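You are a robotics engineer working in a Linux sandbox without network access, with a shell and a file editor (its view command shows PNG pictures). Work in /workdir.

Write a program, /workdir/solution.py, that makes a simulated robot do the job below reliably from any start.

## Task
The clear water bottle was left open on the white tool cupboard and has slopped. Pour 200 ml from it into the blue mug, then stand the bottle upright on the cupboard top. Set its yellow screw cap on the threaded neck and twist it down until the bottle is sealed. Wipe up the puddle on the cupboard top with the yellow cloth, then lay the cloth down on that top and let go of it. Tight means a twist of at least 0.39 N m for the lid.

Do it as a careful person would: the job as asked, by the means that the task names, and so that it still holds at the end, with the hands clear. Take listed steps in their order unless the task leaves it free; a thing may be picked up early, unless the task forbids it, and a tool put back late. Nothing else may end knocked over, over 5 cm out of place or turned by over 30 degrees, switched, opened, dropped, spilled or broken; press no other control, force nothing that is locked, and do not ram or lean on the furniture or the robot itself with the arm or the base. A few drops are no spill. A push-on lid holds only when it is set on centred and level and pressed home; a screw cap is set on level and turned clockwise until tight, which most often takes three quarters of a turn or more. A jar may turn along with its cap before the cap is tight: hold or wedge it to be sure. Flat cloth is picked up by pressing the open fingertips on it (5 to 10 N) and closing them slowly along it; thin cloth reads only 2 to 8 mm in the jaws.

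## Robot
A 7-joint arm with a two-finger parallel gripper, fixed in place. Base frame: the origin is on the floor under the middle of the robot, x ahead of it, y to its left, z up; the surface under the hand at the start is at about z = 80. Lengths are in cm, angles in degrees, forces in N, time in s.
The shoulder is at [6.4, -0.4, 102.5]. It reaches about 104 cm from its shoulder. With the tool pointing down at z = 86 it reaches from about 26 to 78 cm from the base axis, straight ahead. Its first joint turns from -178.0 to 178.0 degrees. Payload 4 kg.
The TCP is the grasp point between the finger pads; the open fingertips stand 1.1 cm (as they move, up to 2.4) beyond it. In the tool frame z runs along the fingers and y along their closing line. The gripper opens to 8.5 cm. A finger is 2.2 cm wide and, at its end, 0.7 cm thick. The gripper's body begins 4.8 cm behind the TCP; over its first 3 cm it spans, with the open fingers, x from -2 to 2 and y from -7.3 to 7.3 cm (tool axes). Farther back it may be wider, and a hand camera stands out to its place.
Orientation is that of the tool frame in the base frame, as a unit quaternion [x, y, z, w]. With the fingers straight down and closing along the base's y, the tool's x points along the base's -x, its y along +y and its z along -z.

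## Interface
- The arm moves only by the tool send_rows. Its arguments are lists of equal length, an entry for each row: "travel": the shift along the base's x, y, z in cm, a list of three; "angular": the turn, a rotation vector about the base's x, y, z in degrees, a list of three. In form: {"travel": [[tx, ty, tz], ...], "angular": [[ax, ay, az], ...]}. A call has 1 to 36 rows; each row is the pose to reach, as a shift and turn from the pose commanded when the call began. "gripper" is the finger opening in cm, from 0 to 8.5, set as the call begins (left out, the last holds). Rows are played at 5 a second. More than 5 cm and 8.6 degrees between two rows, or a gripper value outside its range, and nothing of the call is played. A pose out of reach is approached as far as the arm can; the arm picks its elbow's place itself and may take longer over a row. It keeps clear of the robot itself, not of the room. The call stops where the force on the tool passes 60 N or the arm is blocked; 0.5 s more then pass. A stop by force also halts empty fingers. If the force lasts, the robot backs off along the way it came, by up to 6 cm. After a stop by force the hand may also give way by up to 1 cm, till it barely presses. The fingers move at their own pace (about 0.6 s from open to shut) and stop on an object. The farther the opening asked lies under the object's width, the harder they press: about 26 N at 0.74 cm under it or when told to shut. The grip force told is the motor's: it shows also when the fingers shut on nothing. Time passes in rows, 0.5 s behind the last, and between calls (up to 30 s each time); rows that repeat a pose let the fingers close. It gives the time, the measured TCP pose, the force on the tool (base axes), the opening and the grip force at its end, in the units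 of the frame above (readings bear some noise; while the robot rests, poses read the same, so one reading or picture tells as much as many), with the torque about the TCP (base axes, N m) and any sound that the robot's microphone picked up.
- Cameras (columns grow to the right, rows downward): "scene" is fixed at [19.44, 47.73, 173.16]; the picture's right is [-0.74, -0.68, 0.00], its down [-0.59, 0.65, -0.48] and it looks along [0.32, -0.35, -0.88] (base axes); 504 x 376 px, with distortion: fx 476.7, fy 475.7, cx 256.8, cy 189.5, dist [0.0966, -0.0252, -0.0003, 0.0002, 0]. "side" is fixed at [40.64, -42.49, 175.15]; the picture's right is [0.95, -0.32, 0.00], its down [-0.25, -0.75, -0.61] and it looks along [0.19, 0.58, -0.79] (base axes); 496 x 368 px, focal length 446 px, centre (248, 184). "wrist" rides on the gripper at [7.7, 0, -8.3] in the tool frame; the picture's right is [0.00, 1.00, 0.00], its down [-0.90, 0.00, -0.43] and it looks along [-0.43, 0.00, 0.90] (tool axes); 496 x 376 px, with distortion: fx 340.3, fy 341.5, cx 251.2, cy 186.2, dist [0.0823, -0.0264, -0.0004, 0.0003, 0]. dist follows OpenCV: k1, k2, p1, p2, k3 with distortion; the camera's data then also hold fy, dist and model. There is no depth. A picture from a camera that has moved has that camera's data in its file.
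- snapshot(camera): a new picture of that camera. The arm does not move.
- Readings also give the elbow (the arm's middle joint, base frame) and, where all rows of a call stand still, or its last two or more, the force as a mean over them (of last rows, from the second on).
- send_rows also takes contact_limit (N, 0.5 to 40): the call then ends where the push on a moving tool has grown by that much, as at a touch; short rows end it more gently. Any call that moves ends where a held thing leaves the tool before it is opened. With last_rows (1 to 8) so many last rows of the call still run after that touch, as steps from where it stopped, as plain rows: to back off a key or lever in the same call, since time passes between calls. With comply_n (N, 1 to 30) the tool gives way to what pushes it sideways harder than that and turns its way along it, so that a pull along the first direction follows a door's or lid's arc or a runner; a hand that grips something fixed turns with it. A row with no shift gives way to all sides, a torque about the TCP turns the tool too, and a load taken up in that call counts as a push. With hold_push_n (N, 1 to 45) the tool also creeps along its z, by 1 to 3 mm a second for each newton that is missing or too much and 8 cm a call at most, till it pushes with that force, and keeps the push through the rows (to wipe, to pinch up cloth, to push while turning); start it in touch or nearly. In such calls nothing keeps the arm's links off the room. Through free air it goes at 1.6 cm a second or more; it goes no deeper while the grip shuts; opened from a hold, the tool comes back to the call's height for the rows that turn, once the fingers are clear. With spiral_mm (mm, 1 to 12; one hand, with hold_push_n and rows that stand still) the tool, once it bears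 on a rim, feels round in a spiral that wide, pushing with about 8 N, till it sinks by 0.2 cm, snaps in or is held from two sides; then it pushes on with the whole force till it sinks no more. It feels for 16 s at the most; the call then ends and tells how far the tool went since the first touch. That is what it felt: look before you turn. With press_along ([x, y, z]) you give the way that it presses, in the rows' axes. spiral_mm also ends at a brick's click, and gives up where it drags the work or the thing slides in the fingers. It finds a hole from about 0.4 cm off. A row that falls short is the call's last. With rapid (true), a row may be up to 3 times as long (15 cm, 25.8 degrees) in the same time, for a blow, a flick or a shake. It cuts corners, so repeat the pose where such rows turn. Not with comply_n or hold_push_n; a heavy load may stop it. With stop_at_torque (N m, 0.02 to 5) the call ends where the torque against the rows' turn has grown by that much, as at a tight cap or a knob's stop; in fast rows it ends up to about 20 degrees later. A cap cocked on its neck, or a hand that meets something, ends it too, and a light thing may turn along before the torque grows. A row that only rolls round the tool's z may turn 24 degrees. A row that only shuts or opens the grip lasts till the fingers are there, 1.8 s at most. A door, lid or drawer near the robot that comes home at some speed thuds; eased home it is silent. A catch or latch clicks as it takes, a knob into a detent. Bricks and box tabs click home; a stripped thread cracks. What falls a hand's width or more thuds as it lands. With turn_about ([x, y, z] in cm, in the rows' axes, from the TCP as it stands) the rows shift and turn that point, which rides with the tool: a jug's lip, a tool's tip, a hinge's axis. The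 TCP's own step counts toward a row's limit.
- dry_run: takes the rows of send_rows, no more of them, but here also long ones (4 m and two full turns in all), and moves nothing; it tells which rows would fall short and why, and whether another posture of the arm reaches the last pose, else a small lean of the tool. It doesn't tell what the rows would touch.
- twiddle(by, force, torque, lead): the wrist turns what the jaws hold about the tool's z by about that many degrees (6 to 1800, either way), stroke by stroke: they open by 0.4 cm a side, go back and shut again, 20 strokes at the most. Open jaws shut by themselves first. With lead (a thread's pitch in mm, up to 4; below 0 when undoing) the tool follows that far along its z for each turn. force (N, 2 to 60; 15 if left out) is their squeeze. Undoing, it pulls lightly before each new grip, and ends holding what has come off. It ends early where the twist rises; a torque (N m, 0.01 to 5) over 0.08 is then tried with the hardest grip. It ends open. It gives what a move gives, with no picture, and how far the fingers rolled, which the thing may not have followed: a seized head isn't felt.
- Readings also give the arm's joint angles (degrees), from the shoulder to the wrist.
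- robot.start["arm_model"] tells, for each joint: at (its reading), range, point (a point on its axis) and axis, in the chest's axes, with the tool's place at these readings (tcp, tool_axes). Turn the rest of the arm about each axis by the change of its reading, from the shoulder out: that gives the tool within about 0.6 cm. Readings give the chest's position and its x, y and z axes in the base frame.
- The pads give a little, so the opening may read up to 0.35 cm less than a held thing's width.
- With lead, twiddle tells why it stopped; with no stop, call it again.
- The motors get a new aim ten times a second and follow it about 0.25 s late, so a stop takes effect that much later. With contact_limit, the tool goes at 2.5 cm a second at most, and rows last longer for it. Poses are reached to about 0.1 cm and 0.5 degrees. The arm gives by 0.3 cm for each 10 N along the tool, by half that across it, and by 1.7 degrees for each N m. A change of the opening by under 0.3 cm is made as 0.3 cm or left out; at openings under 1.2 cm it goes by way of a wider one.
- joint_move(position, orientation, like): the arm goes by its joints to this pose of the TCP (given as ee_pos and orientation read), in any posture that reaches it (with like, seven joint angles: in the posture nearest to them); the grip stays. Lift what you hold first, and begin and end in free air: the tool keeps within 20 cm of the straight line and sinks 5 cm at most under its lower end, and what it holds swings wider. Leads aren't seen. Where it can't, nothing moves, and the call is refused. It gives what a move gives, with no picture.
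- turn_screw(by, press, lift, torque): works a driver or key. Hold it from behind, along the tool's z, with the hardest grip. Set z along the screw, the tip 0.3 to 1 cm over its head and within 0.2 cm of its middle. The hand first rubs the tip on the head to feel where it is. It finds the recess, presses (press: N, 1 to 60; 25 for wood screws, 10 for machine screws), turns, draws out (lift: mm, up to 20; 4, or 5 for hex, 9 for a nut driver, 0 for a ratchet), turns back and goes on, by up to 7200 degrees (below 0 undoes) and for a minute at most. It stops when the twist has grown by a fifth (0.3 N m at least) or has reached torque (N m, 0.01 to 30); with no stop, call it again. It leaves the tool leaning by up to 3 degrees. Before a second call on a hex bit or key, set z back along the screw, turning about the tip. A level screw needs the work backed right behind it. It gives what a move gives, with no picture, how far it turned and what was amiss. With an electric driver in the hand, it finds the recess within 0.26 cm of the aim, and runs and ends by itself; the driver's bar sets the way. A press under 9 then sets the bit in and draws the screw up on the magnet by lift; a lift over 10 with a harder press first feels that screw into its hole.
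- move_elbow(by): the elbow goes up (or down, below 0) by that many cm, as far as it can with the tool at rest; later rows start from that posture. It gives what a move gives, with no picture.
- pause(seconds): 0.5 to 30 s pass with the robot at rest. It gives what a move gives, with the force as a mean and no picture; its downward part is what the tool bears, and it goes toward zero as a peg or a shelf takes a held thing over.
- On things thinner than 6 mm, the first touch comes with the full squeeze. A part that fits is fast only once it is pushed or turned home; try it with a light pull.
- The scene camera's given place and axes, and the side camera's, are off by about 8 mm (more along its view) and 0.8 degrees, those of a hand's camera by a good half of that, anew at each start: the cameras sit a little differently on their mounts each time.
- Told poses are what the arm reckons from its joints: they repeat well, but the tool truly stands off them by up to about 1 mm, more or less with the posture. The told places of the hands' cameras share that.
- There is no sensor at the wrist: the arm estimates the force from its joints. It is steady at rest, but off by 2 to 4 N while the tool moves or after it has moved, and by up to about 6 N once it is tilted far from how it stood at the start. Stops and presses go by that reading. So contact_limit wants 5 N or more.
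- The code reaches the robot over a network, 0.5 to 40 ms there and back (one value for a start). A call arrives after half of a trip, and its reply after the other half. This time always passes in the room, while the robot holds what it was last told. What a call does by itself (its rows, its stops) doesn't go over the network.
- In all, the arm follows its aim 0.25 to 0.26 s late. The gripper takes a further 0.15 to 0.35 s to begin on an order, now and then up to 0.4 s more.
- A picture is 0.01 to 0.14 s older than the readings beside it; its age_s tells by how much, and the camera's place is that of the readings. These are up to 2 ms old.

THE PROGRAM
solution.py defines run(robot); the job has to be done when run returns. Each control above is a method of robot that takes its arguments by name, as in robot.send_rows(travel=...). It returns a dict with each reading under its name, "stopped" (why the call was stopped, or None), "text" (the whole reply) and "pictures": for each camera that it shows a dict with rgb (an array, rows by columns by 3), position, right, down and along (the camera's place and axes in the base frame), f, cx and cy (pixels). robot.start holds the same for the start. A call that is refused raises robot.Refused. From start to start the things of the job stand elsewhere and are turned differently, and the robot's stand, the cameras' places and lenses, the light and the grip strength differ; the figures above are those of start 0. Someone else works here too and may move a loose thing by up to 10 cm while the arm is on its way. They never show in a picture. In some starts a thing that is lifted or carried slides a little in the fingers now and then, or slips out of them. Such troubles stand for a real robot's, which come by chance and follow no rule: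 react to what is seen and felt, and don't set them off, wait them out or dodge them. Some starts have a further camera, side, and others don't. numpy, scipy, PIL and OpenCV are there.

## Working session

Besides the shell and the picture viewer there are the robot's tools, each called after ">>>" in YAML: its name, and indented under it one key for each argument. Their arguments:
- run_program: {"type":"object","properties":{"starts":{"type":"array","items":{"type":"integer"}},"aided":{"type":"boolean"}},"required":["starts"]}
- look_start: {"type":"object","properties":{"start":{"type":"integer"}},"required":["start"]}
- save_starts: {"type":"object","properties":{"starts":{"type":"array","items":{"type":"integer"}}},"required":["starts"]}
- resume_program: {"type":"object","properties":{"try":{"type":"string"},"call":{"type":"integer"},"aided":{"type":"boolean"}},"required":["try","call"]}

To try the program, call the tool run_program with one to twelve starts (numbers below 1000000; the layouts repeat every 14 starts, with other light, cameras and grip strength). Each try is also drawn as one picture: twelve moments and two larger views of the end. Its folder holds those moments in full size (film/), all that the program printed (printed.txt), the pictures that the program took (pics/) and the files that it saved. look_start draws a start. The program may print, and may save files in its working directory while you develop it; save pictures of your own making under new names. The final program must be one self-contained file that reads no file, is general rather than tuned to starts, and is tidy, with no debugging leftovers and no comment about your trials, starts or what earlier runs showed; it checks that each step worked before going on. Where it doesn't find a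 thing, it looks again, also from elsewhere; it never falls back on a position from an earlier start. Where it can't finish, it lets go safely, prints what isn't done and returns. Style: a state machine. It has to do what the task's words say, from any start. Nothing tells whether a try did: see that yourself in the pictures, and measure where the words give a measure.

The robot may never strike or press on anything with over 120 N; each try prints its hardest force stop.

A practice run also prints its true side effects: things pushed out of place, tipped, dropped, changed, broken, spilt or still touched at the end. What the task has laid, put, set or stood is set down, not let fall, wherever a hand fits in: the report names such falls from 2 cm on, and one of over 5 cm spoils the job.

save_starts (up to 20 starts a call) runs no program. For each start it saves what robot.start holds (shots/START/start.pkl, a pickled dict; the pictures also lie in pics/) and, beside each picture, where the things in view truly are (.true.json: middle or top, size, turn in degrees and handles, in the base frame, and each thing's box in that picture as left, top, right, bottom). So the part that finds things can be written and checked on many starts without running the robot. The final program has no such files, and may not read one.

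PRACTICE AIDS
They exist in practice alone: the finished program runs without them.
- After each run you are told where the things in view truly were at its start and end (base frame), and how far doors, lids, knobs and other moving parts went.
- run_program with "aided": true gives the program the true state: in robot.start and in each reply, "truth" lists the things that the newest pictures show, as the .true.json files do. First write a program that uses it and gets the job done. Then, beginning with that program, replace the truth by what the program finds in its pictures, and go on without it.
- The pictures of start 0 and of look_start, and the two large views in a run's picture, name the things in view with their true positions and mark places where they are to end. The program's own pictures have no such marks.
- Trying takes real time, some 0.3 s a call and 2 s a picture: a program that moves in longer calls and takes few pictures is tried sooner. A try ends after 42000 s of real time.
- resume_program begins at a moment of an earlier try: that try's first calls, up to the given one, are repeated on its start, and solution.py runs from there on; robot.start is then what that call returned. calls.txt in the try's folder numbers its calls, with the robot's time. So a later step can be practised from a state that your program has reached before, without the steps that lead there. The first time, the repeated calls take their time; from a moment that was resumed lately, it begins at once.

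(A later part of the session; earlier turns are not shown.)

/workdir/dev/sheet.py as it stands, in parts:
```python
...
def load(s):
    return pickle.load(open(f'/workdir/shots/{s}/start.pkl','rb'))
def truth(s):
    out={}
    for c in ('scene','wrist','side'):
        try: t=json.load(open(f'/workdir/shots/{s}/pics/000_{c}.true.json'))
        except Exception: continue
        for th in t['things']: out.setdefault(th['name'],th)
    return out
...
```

View /workdir/view/sheet0.png

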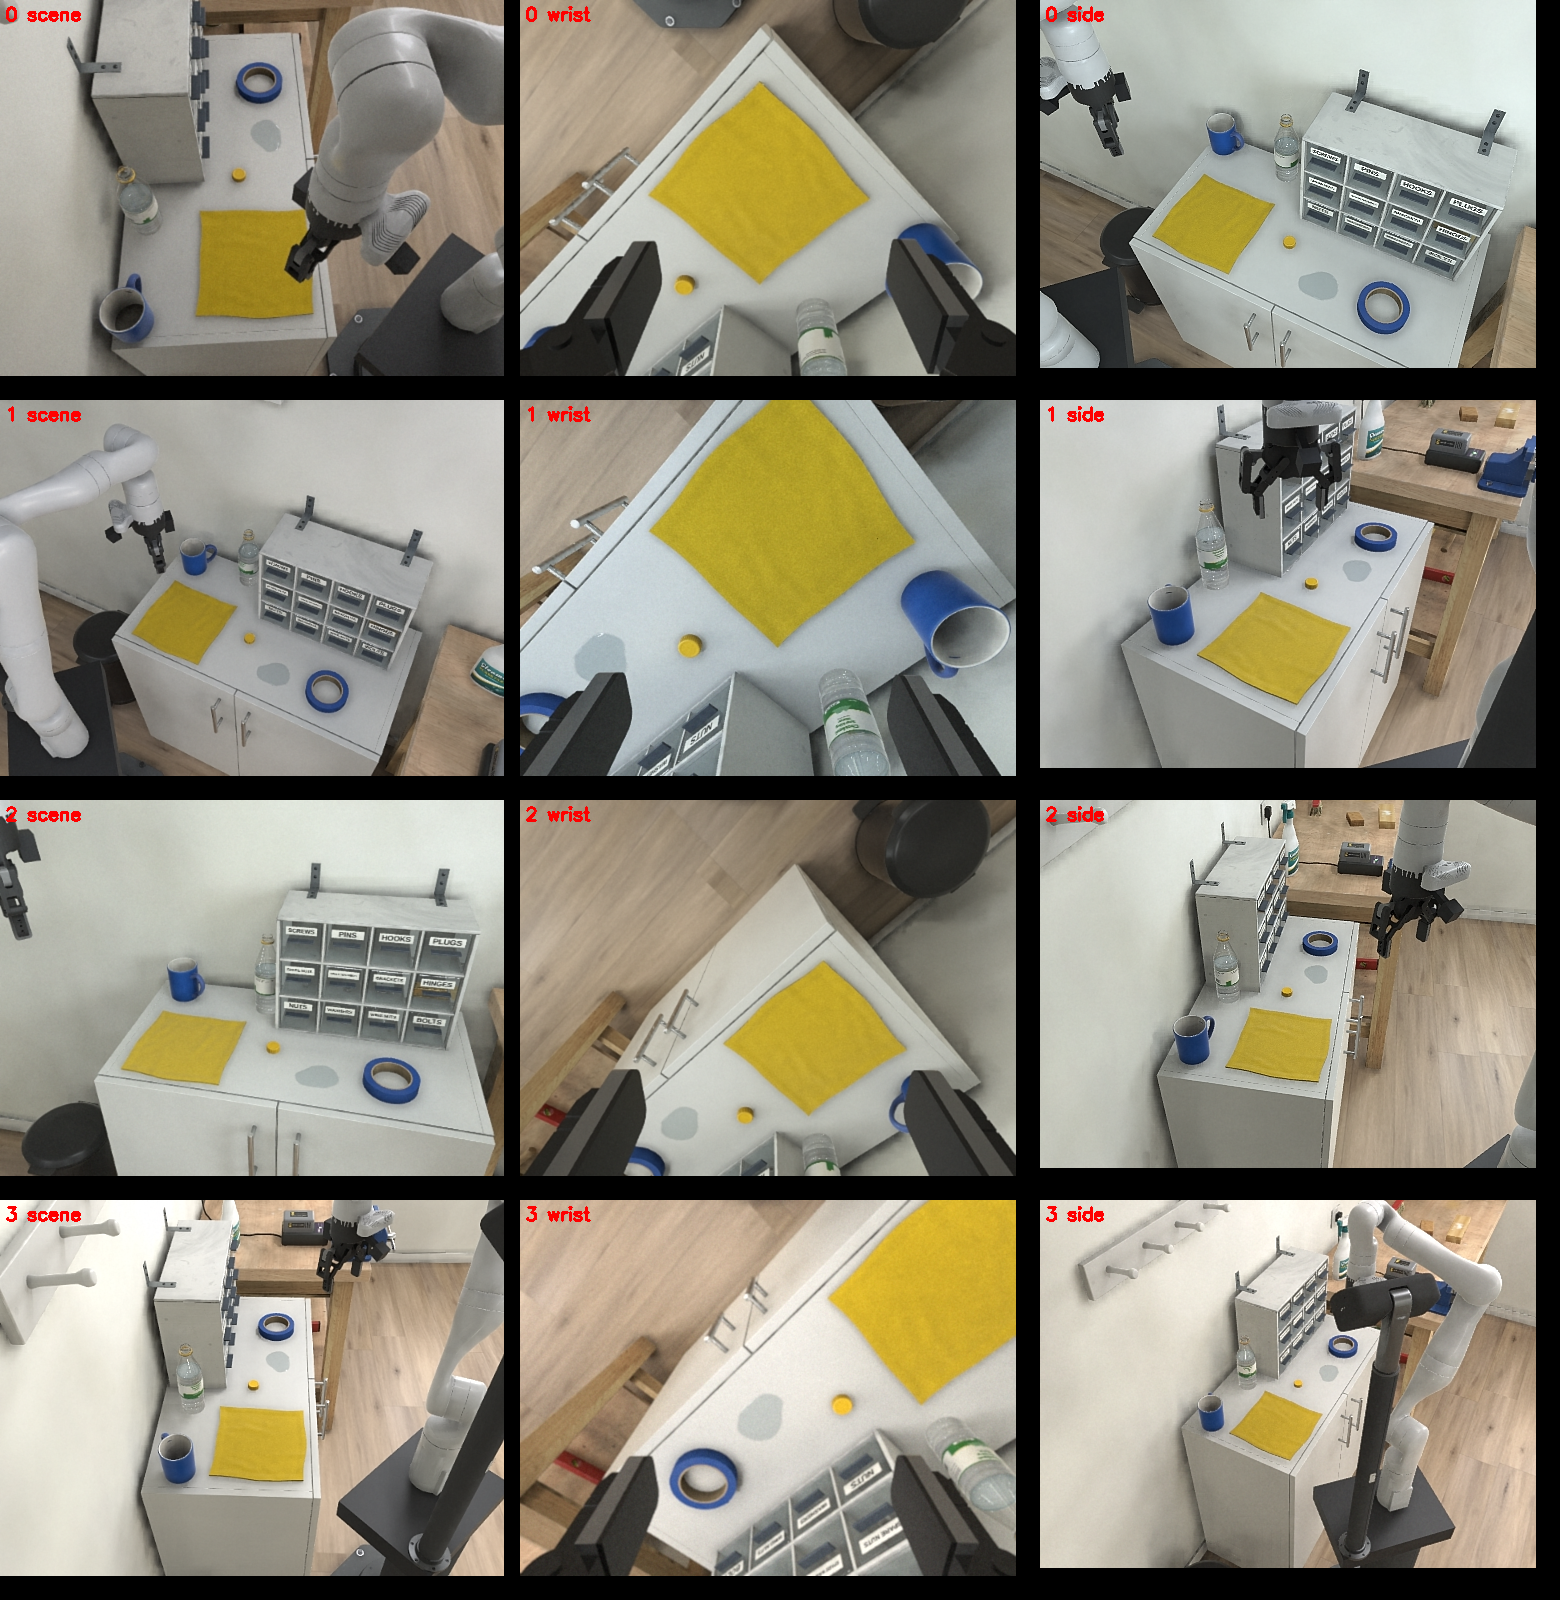

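View /workdir/view/sheet4.png

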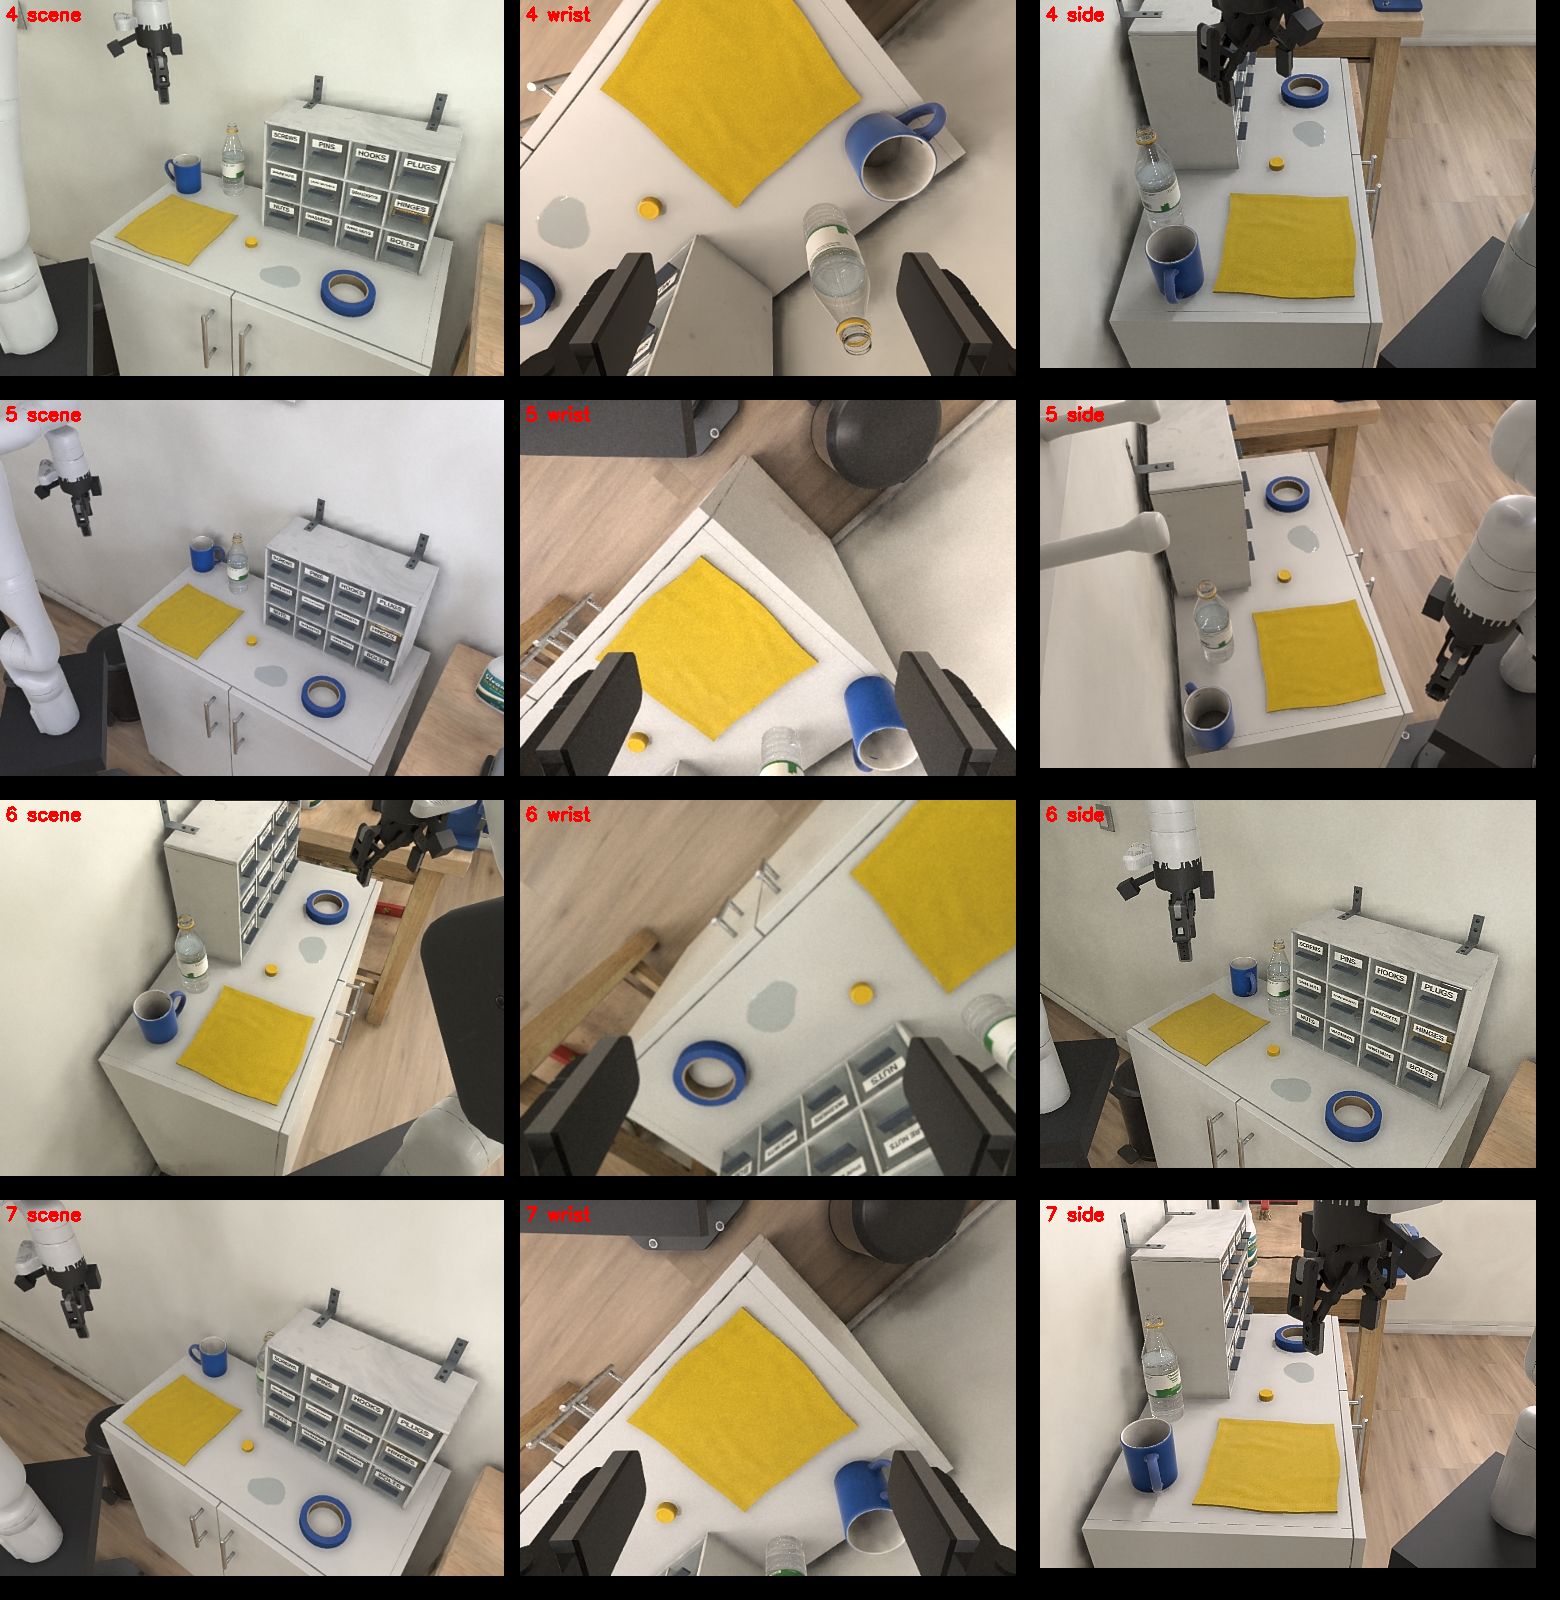

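View /workdir/view/sheet8.png

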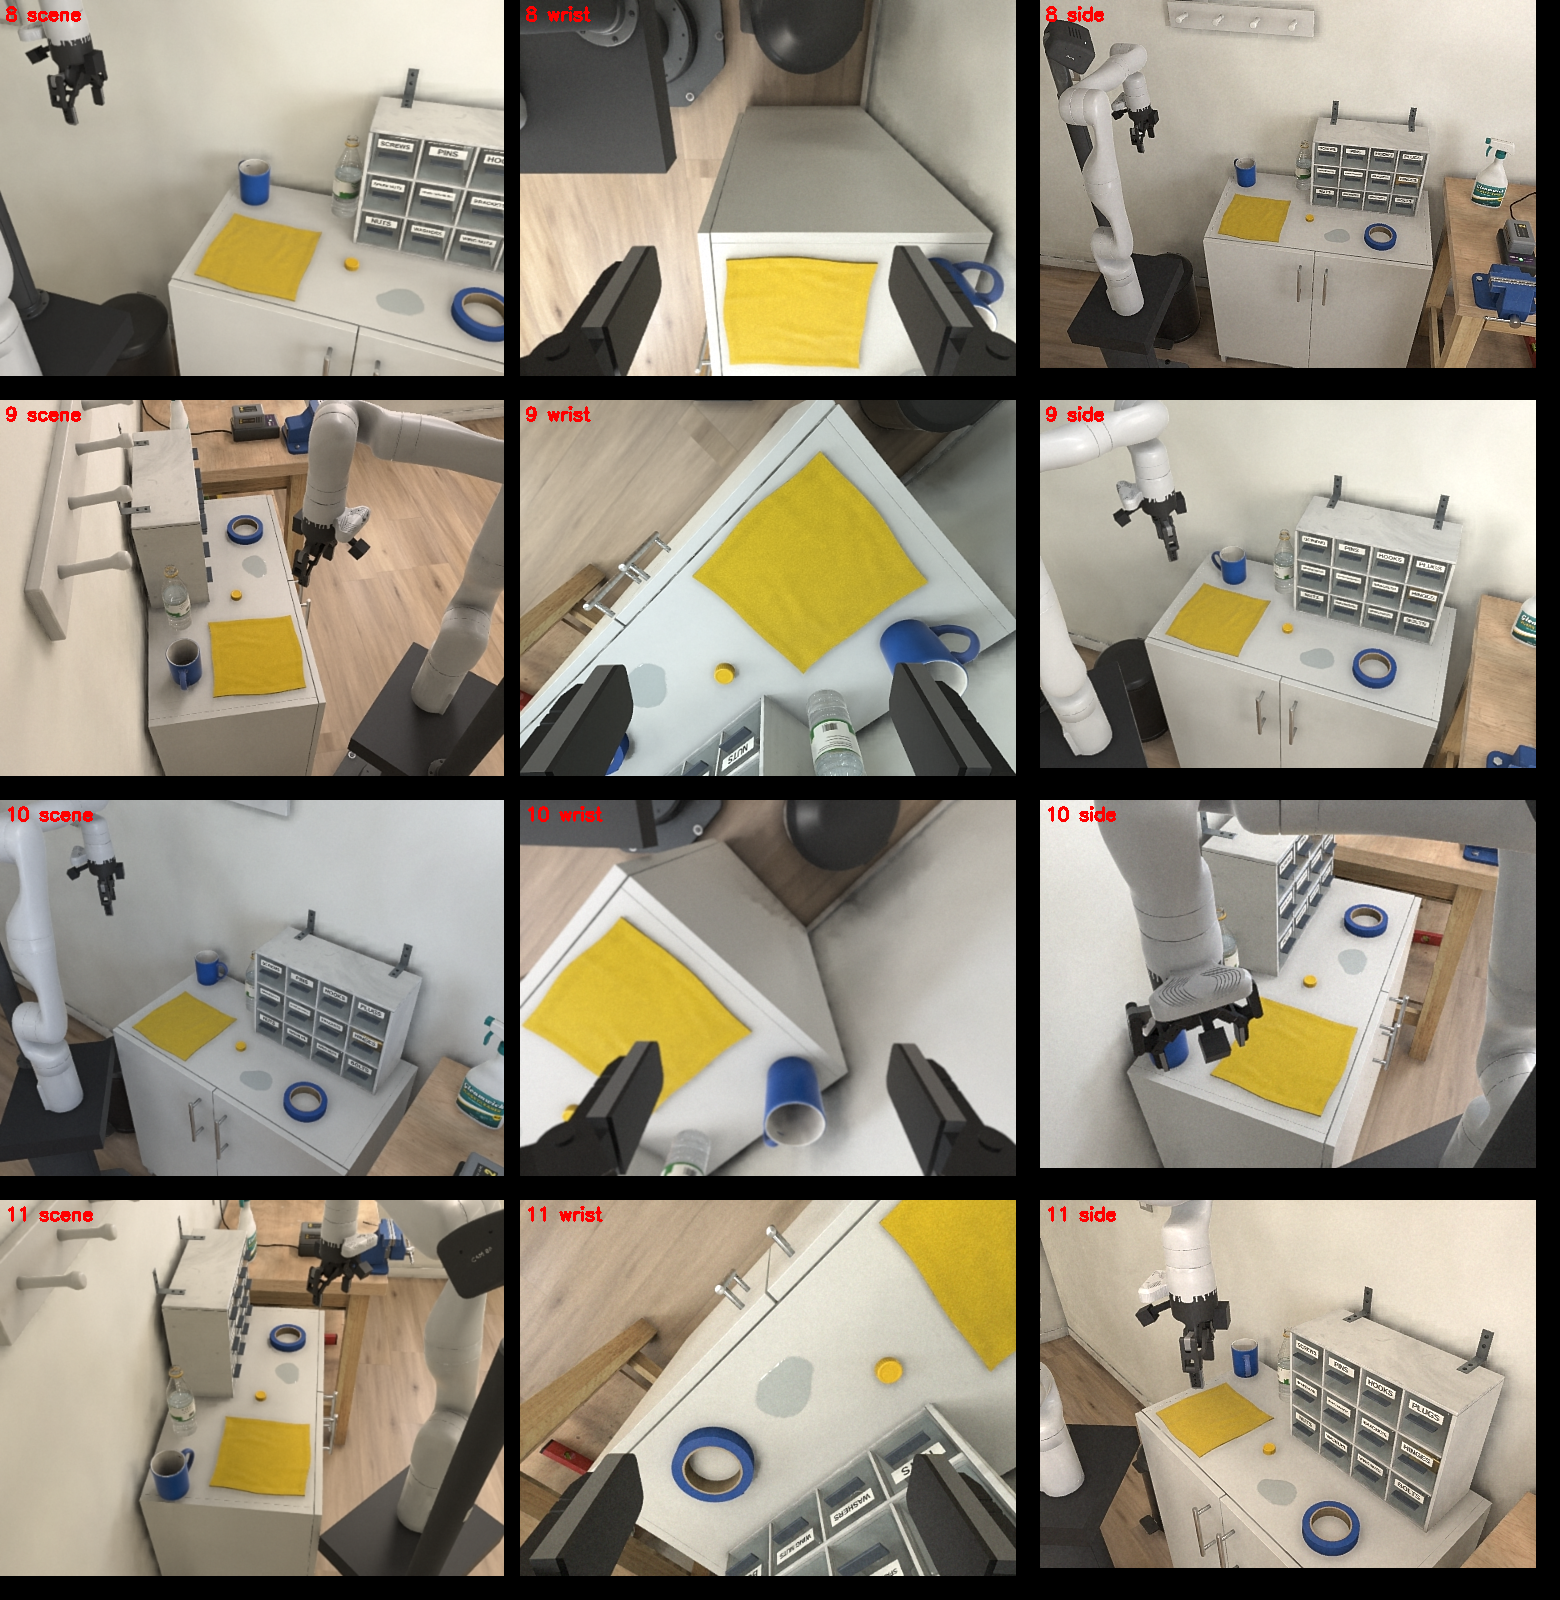

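View /workdir/view/sheet12.png

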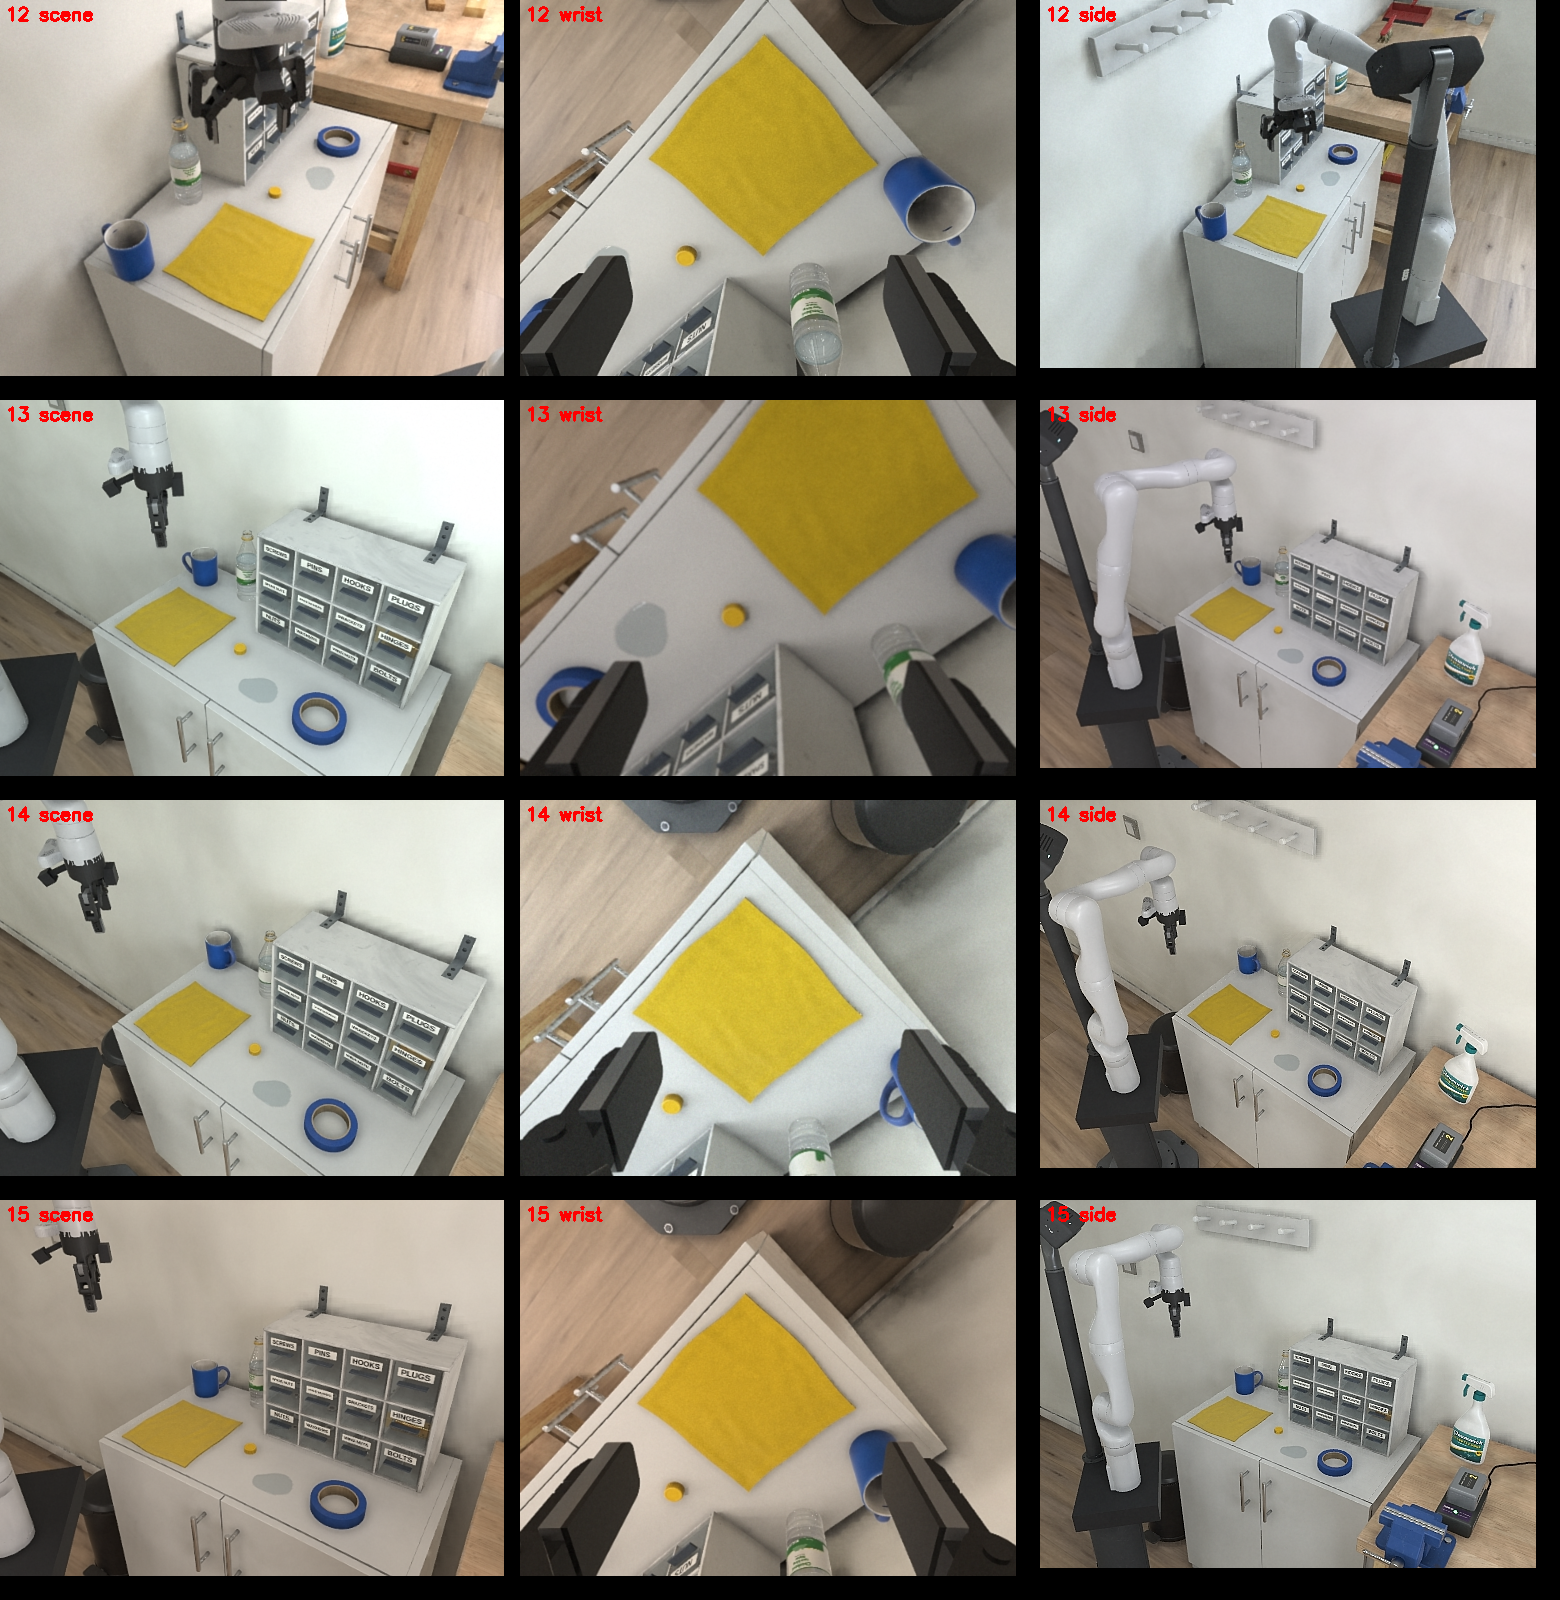

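```bash
cd /workdir; cat > dev/lay.py <<'E'
from sheet import *
for s in range(14):
    t=truth(s); c=t['tool cupboard top']; o=np.array(c['top'][:2]); a=np.radians(c['yaw'])
    R=np.array([[np.cos(a),np.sin(a)],[-np.sin(a),np.cos(a)]])
    f=lambda p: np.round(R@(np.array(p[:2])-o),1)
    d=load(s)
    print(s,'base',f([0,0]),'bottle',f(t['water bottle']['centre']),'mug',f(t['mug']['centre']),'handle',f(t['mug']['handles'][0]),'cloth',f(t['microfibre cloth']['centre']),'lid',f(t['lid']['centre']) if 'lid' in t else None,'tape',f(t['masking tape']['centre']) if 'masking tape' in t else None, 'q',d['joint angles'], {c:round(p['f']) for c,p in d['pictures'].items()})
E
cd dev; python3 lay.py
cat > /workdir/solution.py <<'E'
import os, time, numpy as np
def run(robot):
    print(os.getcwd())
    print([a for a in dir(robot) if not a.startswith('_')])
    t=time.time()
    r=robot.send_rows(travel=[[0,0,1],[0,0,2]],angular=[[0,0,0],[0,0,0]])
    print(time.time()-t); print({k:(v if k!='pictures' else list(v)) for k,v in r.items()})
    t=time.time()
    r=robot.snapshot(camera='wrist')
    print(time.time()-t); print({k:(v if k!='pictures' else list(v)) for k,v in r.items()})
    t=time.time()
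    r=robot.pause(seconds=2)
    print(time.time()-t); print({k:(v if k!='pictures' else list(v)) for k,v in r.items()})
    t=time.time()
    r=robot.dry_run(travel=[[0,0,1],[100,0,2]],angular=[[0,0,0],[0,0,0]])
    print(time.time()-t); print({k:(v if k!='pictures' else list(v)) for k,v in r.items()})
E
```

```text
0 base [-38.  -53.6] bottle [-14.6  15. ] mug [-33.6  15.9] handle [-28.3  15.1] cloth [-24.3  -7.3] lid None tape None q [47.4, 2.6, -0.2, 85.0, 0.0, 92.4, 132.4] {'scene': 477, 'wrist': 340, 'side': 446}
1 base [-38.  -53.6] bottle [-14.2  15.5] mug [-30.8  13.6] handle [-27.   17.4] cloth [-24.3  -7.3] lid [-4.  -4.6] tape None q [17.7, 11.4, -19.3, 80.1, 3.7, 89.2, 143.3] {'scene': 498, 'wrist': 340, 'side': 436}
2 base [-58.  -63.6] bottle [-8.5 11.3] mug [-30.3  12.6] handle [-25.5  10.2] cloth [-24.2  -7.4] lid None tape None q [121.9, -19.9, 76.6, 74.7, 20.5, 108.8, 140.7] {'scene': 471, 'wrist': 340, 'side': 506}
3 base [-33.  -53.6] bottle [-12.2  11.3] mug [-32.2  12.7] handle [-27.9  15.8] cloth [-24.1  -7.3] lid [-3.9 -4.6] tape None q [115.5, -27.3, 69.3, 81.3, 26.8, 107.1, 139.8] {'scene': 498, 'wrist': 340, 'side': 506}
4 base [-38.  -48.6] bottle [-19.9  14.8] mug [-34.3  10. ] handle [-39.6   9.5] cloth [-24.1  -7.3] lid [-4.  -4.5] tape None q [31.3, 13.6, -6.6, 72.5, 1.7, 94.1, 142.2] {'scene': 427, 'wrist': 340, 'side': 506}
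5 base [-38.  -53.6] bottle [-20.1  11.9] mug [-34.5  15.4] handle [-29.7  17.8] cloth [-24.3  -7.3] lid None tape None q [66.7, 4.7, -0.2, 87.2, 0.0, 88.1, 113.2] {'scene': 498, 'wrist': 340, 'side': 487}
6 base [-43.  -48.6] bottle [-14.4  10.3] mug [-27.2  10.9] handle [-22.2   8.8] cloth [-24.2  -7.4] lid [-4.  -4.7] tape None q [11.9, 10.1, 33.4, 74.5, -5.6, 97.0, -159.6] {'scene': 439, 'wrist': 340, 'side': 437}
7 base [-33.  -53.6] bottle [-11.2  14.4] mug [-30.5  11.4] handle [-35.4   9.3] cloth [-24.1  -7.3] lid None tape None q [59.9, 4.1, -1.4, 87.8, 0.1, 88.0, 118.7] {'scene': 427, 'wrist': 340, 'side': 464}
8 base [-63.  -48.6] bottle [-9.1 14.3] mug [-33.5  14. ] handle [-37.6  17.5] cloth [-24.2  -7.3] lid None tape None q [93.4, 8.3, -0.1, 83.0, 0.0, 88.6, 86.5] {'scene': 498, 'wrist': 340, 'side': 506}
9 base [-43.  -53.6] bottle [-10.7  11.4] mug [-28.8  10.6] handle [-34.2  11. ] cloth [-24.2  -7.4] lid [-4.  -4.6] tape None q [14.2, 1.2, -11.1, 86.6, 0.2, 92.1, 154.7] {'scene': 498, 'wrist': 340, 'side': 506}
10 base [-38.  -48.6] bottle [-11.8  12.8] mug [-31.6  14.9] handle [-26.5  16.3] cloth [-24.1  -7.3] lid None tape None q [70.2, 13.4, 2.3, 76.7, -0.6, 89.9, 112.2] {'scene': 498, 'wrist': 340, 'side': 487}
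11 base [-38.  -48.6] bottle [-17.3  14. ] mug [-34.4  12. ] handle [-29.8   9.3] cloth [-24.1  -7.3] lid [-4.  -4.5] tape [ 22.1 -10.6] q [12.7, 12.8, 30.7, 79.0, -6.5, 90.0, -162.7] {'scene': 498, 'wrist': 340, 'side': 445}
12 base [-38.  -58.6] bottle [-14.5  12.5] mug [-36.1  11.7] handle [-35.3  17. ] cloth [-24.2  -7.4] lid None tape None q [41.4, 14.0, -0.1, 67.8, 0.1, 98.2, 138.5] {'scene': 436, 'wrist': 340, 'side': 506}
13 base [-38.  -53.6] bottle [-16.3  14.2] mug [-33.1  12.2] handle [-38.3  10.8] cloth [-24.3  -7.3] lid [-4.  -4.6] tape None q [3.3, 14.1, -26.1, 77.4, 6.2, 89.9, 151.3] {'scene': 422, 'wrist': 340, 'side': 506}
```

>>> run_program:
  starts: [0]
  aided: true

```text
start 0: the program ran to its end; ended at 4 s after 4 calls; force stops 0; side effects: none; picture: runs/002_start0/film.png
truly, at the start (base frame, cm): water bottle middle [65.1, 31.9, 90.6], turned 70.0 degrees; mug middle [52.3, 46.0, 84.7], turned -53.0 degrees; tool cupboard top top [64.8, 11.0, 80.0], turned -45.0 degrees; microfibre cloth middle [42.5, 23.0, 80.3], its own corners [[58.9, 22.7, 80.5], [43.4, 38.9, 80.3], [27.0, 23.4, 80.4], [42.4, 7.2, 80.3]], 100% lying open
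truly, at the end (base frame, cm): water bottle middle [65.1, 31.9, 90.6], turned 70.0 degrees; mug middle [52.3, 46.0, 84.7], turned -53.0 degrees; tool cupboard top top [64.8, 11.0, 80.0], turned -45.0 degrees; microfibre cloth middle [42.5, 23.0, 80.3], its own corners [[58.9, 22.7, 80.5], [43.4, 38.9, 80.3], [27.0, 23.4, 80.4], [42.4, 7.2, 80.3]], 100% lying open
.8, 2.6, -1.5]\nmean force: [0.76, 2.53, -1.55]\nwrist_torque: [-0.28, 0.14, -0.08]\ngrip_width: 8.52\ngrasp_force: 0.0\njoint angles: [47.3, 2.8, -0.3, 81.2, 0.0, 96.1, 132.4]\nelbow: [7.79, 1.08, 144.49]\nchest position: [0.01, -0.01, 102.49]\nchest axes: [[1.0, 0.0, 0.0], [0.0, 1.0, 0.0], [0.0, 0.0, 1.0]]', 'time': 3.5, 'ee_pos': [28.33, 24.69, 116.86], 'orientation': [-0.001, 1.0, 0.0, 0.0], 'force': [0.8, 2.6, -1.5], 'mean force': [0.76, 2.53, -1.55], 'wrist_torque': [-0.28, 0.14, -0.08], 'grip_width': 8.52, 'grasp_force': 0.0, 'joint angles': [47.3, 2.8, -0.3, 81.2, 0.0, 96.1, 132.4], 'elbow': [7.79, 1.08, 144.49], 'chest position': [0.01, -0.01, 102.49], 'chest axes': [[1.0, 0.0, 0.0], [0.0, 1.0, 0.0], [0.0, 0.0, 1.0]], 'truth': [{'name': 'water bottle', 'centre': [65.1, 31.9, 90.6], 'size': [6.4, 6.4, 21.3], 'yaw': 70.0, 'tilt': 0, 'foot_top_z': [80.0, 101.3]}, {'name': 'mug', 'centre': [52.3, 46.0, 84.7], 'size': [11.6, 7.8, 9.5], 'yaw': -53.0, 'tilt': 0, 'foot_top_z': [80.0, 89.5], 'handles': [[55.5, 41.7, 85.5]]}, {'name': 'tool cupboard top', 'top': [64.8, 11.0, 80.0], 'size': [79.0, 39.0], 'yaw': -45.0}, {'name': 'microfibre cloth', 'centre': [42.5, 23.0, 80.3], 'corners': [[42.4, 7.2, 80.3], [58.9, 22.7, 80.5], [43.4, 38.9, 80.3], [27.0, 23.4, 80.4]], 'top_z': 80.5, 'own_corners': [[58.9, 22.7, 80.5], [43.4, 38.9, 80.3], [27.0, 23.4, 80.4], [42.4, 7.2, 80.3]], 'lies_open': 1.0}], 'pictures': []}
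0.3074631690979004
{'stopped': None, 'text': 'would fall short: row 2 (row 2: joint 6 at its end (1 is at the shoulder); short by 72.7 cm and 0.0 degrees; no clear posture reaches the last pose from here)', 'would fall short': 'row 2 (row 2: joint 6 at its end (1 is at the shoulder); short by 72.7 cm and 0.0 degrees; no clear posture reaches the last pose from here)', 'truth': [{'name': 'water bottle', 'centre': [65.1, 31.9, 90.6], 'size': [6.4, 6.4, 21.3], 'yaw': 70.0, 'tilt': 0, 'foot_top_z': [80.0, 101.3]}, {'name': 'mug', 'centre': [52.3, 46.0, 84.7], 'size': [11.6, 7.8, 9.5], 'yaw': -53.0, 'tilt': 0, 'foot_top_z': [80.0, 89.5], 'handles': [[55.5, 41.7, 85.5]]}, {'name': 'tool cupboard top', 'top': [64.8, 11.0, 80.0], 'size': [79.0, 39.0], 'yaw': -45.0}, {'name': 'microfibre cloth', 'centre': [42.5, 23.0, 80.3], 'corners': [[42.4, 7.2, 80.3], [58.9, 22.7, 80.5], [43.4, 38.9, 80.3], [27.0, 23.4, 80.4]], 'top_z': 80.5, 'own_corners': [[58.9, 22.7, 80.5], [43.4, 38.9, 80.3], [27.0, 23.4, 80.4], [42.4, 7.2, 80.3]], 'lies_open': 1.0}], 'pictures': []}
```

```bash
cd /workdir; ls -R runs | head -40; cat runs/002_start0/calls.txt; cut -c1-900 runs/002_start0/printed.txt
```

```text
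runs:
002_start0

runs/002_start0:
calls.txt
film
film.png
pics
printed.txt
solution.py

runs/002_start0/film:
00_0s.png
01_0s.png
02_0s.png
03_0s.png
04_0s.png
05_0s.png
06_4s.png
07_4s.png
08_4s.png
09_4s.png
10_4s.png
11_4s.png

runs/002_start0/pics:
000_scene.json
000_scene.png
000_side.json
000_side.png
000_wrist.json
000_wrist.png
002_wrist.json
002_wrist.png
1 0.9 s send_rows
2 1.0 s snapshot
3 3.5 s pause
4 3.5 s dry_run
/workdir/runs/002_start0
['Refused', 'start']
0.8154370784759521
{'stopped': None, 'text': "time: 0.9\nee_pos: [28.33, 24.69, 116.89]\norientation: [-0.001, 1.0, 0.0, 0.0]\nforce: [0.8, 2.6, -1.7]\nwrist_torque: [-0.29, 0.18, -0.08]\ngrip_width: 8.52\ngrasp_force: 0.0\njoint angles: [47.3, 2.8, -0.4, 81.1, 0.0, 96.1, 132.4]\nelbow: [7.79, 1.08, 144.49]\njoints allow a turn about the tool's z of: [300.0, -40.0]\nchest position: [0.01, -0.01, 102.49]\nchest axes: [[1.0, 0.0, 0.0], [0.0, 1.0, 0.0], [0.0, 0.0, 1.0]]", 'time': 0.9, 'ee_pos': [28.33, 24.69, 116.89], 'orientation': [-0.001, 1.0, 0.0, 0.0], 'force': [0.8, 2.6, -1.7], 'wrist_torque': [-0.29, 0.18, -0.08], 'grip_width': 8.52, 'grasp_force': 0.0, 'joint angles': [47.3, 2.8, -0.4, 81.1, 0.0, 96.1, 132.4], 'elbow': [7.79, 1.08, 144.49], "joints allow a turn about the tool's z of": [300.0, -40.0], 'chest position': [0.01, -0.01, 102.49], 'chest axes': [[1.0, 0.0, 0.0], [0.0, 1.0, 0.0], [0.0, 0.0, 1
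0.641728401184082
{'stopped': None, 'text': 'taken', 'taken': '', 'truth': [{'name': 'water bottle', 'centre': [65.1, 31.9, 90.6], 'size': [6.4, 6.4, 21.3], 'yaw': 70.0, 'tilt': 0, 'foot_top_z': [80.0, 101.3]}, {'name': 'mug', 'centre': [52.3, 46.0, 84.7], 'size': [11.6, 7.8, 9.5], 'yaw': -53.0, 'tilt': 0, 'foot_top_z': [80.0, 89.5], 'handles': [[55.5, 41.7, 85.5]]}, {'name': 'tool cupboard top', 'top': [64.8, 11.0, 80.0], 'size': [79.0, 39.0], 'yaw': -45.0}, {'name': 'microfibre cloth', 'centre': [42.5, 23.0, 80.3], 'corners': [[42.4, 7.2, 80.3], [58.9, 22.7, 80.5], [43.4, 38.9, 80.3], [27.0, 23.4, 80.4]], 'top_z': 80.5, 'own_corners': [[58.9, 22.7, 80.5], [43.4, 38.9, 80.3], [27.0, 23.4, 80.4], [42.4, 7.2, 80.3]], 'lies_open': 1.0}], 'pictures': ['wrist']}
1.9189987182617188
{'stopped': None, 'text': 'time: 3.5\nee_pos: [28.33, 24.69, 116.86]\norientation: [-0.001, 1.0, 0.0, 0.0]\nforce: [0.8, 2.6, -1.5]\nmean force: [0.76, 2.53, -1.55]\nwrist_torque: [-0.28, 0.14, -0.08]\ngrip_width: 8.52\ngrasp_force: 0.0\njoint angles: [47.3, 2.8, -0.3, 81.2, 0.0, 96.1, 132.4]\nelbow: [7.79, 1.08, 144.49]\nchest position: [0.01, -0.01, 102.49]\nchest axes: [[1.0, 0.0, 0.0], [0.0, 1.0, 0.0], [0.0, 0.0, 1.0]]', 'time': 3.5, 'ee_pos': [28.33, 24.69, 116.86], 'orientation': [-0.001, 1.0, 0.0, 0.0], 'force': [0.8, 2.6, -1.5], 'mean force': [0.76, 2.53, -1.55], 'wrist_torque': [-0.28, 0.14, -0.08], 'grip_width': 8.52, 'grasp_force': 0.0, 'joint angles': [47.3, 2.8, -0.3, 81.2, 0.0, 96.1, 132.4], 'elbow': [7.79, 1.08, 144.49], 'chest position': [0.01, -0.01, 102.49], 'chest axes': [[1.0, 0.0, 0.0], [0.0, 1.0, 0.0], [0.0, 0.0, 1.0]], 'truth': [{'name': 'water bottle', 'centre': [
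0.3074631690979004
{'stopped': None, 'text': 'would fall short: row 2 (row 2: joint 6 at its end (1 is at the shoulder); short by 72.7 cm and 0.0 degrees; no clear posture reaches the last pose from here)', 'would fall short': 'row 2 (row 2: joint 6 at its end (1 is at the shoulder); short by 72.7 cm and 0.0 degrees; no clear posture reaches the last pose from here)', 'truth': [{'name': 'water bottle', 'centre': [65.1, 31.9, 90.6], 'size': [6.4, 6.4, 21.3], 'yaw': 70.0, 'tilt': 0, 'foot_top_z': [80.0, 101.3]}, {'name': 'mug', 'centre': [52.3, 46.0, 84.7], 'size': [11.6, 7.8, 9.5], 'yaw': -53.0, 'tilt': 0, 'foot_top_z': [80.0, 89.5], 'handles': [[55.5, 41.7, 85.5]]}, {'name': 'tool cupboard top', 'top': [64.8, 11.0, 80.0], 'size': [79.0, 39.0], 'yaw': -45.0}, {'name': 'microfibre cloth', 'centre': [42.5, 23.0, 80.3], 'corners': [[42.4, 7.2, 80.3], [58.9, 22.7, 80.5], [43.4, 38.9, 80.3], [27.0, 23.4, 80.4]],
```

```bash
cd /workdir; cat > dev/lib.py <<'E'
import numpy as np, cv2, pickle, json, os
from scipy.spatial.transform import Rotation as Rot
np.set_printoptions(precision=2, suppress=True, linewidth=200)
def unit(v): v=np.asarray(v,float); return v/np.linalg.norm(v)
def rot(axis,deg): return Rot.from_rotvec(unit(axis)*np.radians(deg)).as_matrix()
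def rotvec(R): return np.degrees(Rot.from_matrix(R).as_rotvec())
def frame(z,x):
    z=unit(z); x=unit(np.asarray(x,float)-z*np.dot(x,z)); return np.column_stack([x,np.cross(z,x),z])
Z=np.array([0,0,1.])
class Arm:
    def __init__(s,robot):
        s.r=robot; s.take(robot.start); s.truth={}
        s.see(robot.start)
    def see(s,r):
        for t in r.get('truth',[]): s.truth[t['name']]=t
    def take(s,r):
        s.last=r
        if 'ee_pos' in r:
            s.p=np.array(r['ee_pos'],float); s.R=Rot.from_quat(r['orientation']).as_matrix()
            s.q=np.array(r['joint angles']); s.F=np.array(r.get('mean force',r['force'])); s.T=np.array(r['wrist_torque']); s.w=r['grip_width']; s.t=r['time']
        if hasattr(s,'truth'): s.see(r)
        return r
    def rows(s,poses,**k):
        p0,R0=s.p.copy(),s.R.copy()
        return s.take(s.r.send_rows(travel=[list(map(float,p-p0)) for p,R in poses],angular=[list(map(float,rotvec(R@R0.T))) for p,R in poses],**k))
    def go(s,p=None,R=None,step=3.0,astep=7,hold=0,**k):
        p=s.p.copy() if p is None else np.array(p,float); R=s.R.copy() if R is None else R
        while True:
            rv=rotvec(R@s.R.T); n=int(max(1,np.ceil(np.linalg.norm(p-s.p)/step),np.ceil(np.linalg.norm(rv)/astep)))
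            ps=[(s.p+(p-s.p)*i/n,Rot.from_rotvec(np.radians(rv)*i/n).as_matrix()@s.R) for i in range(1,n+1)]+[(p,R)]*hold
            r=s.rows(ps[:36],**k)
            if r['stopped']: print('STOPPED',r['stopped'])
            if len(ps)<=36 or r['stopped']: return r
    def grip(s,w,n=3): return s.rows([(s.p,s.R)]*n,gripper=w)
    def pause(s,t): return s.take(s.r.pause(seconds=t))
    def snap(s,c='wrist'):
        r=s.r.snapshot(camera=c); s.see(r); return r['pictures'][c]
    def say(s,tag=''):
        print(tag,'t',s.t,'p',s.p,'F',s.F,'T',s.T,'w',s.w,s.last.get('grasp_force'),'q',s.q,s.last.get('stopped'),s.last.get('sound',''))
class Cup:
    def __init__(s,t):
        s.o=np.array(t['top'],float); s.R=rot(Z,t['yaw']); s.u=s.R[:,0]; s.v=s.R[:,1]
    def P(s,u,v,h=0): return s.o+s.R@np.array([u,v,h],float)
    def D(s,u,v,h=0): return s.R@np.array([u,v,h],float)
    def L(s,p): return s.R.T@(np.array(p,float)-s.o)
CAM=np.array([7.7,0,-8.3]); CAMA=unit([-0.43,0,0.9])
def campose(eye,target,up):
    "tool pose that puts the wrist camera at eye looking at target; picture's up near `up`"
    a=unit(np.array(target,float)-eye); C=frame(a,up); Ct=frame(CAMA,[0.9,0,0.43]); R=C@Ct.T
    return np.array(eye,float)-R@CAM,R
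E
cat > dev/exp1.py <<'E'
from lib import *
def run(robot):
    a=Arm(robot); c=Cup(a.truth['tool cupboard top'])
    b=c.L(a.truth['water bottle']['centre']); m=c.L(a.truth['mug']['centre'])
    def look(eye,tg,up):
        p,R=campose(c.P(*eye),c.P(*tg),c.D(*up)); a.go(p,R); a.say('look'); a.snap()
    # camera on the robot's side of the tool
    look((-22,-15,45),(-22,5,0),(0,-1,0))
    look((-2,-25,45),(0,-5,0),(0,-1,0))
    look((-4,-14,17),(-4,-4.6,0),(0,-1,0))
    look((5,-22,25),(8,-9,0),(0,-1,0))
    look((-15,-15,42),(-15,5,0),(0,-1,0))
    look((b[0],b[1]-13,37),(b[0],b[1],20),(0,-1,0))
    look((m[0]+2,m[1]-13,30),(m[0],m[1],5),(0,-1,0))
    a.go(c.P(-25,-15,35))
    for s in ('scene','side'): a.snap(s)
    # force repeatability
    p=a.p.copy()
    for i in range(6):
        a.go(p+c.D(*[(5,0,0),(-5,0,0),(0,4,0),(0,-5,0),(0,0,5),(3,3,-3)][i]))
        a.go(p-3*Z); a.go(p); a.pause(2); a.say('rep')
    for i in range(3):
        a.go(p+3*Z); a.go(p); a.pause(2); a.say('down')
    for i in range(5):
        a.pause(10); a.say('rest')
E
cat > solution.py <<'E'
import sys
sys.path.insert(0,'/workdir/dev')
from exp1 import run
E
```

```text
(no output)
```

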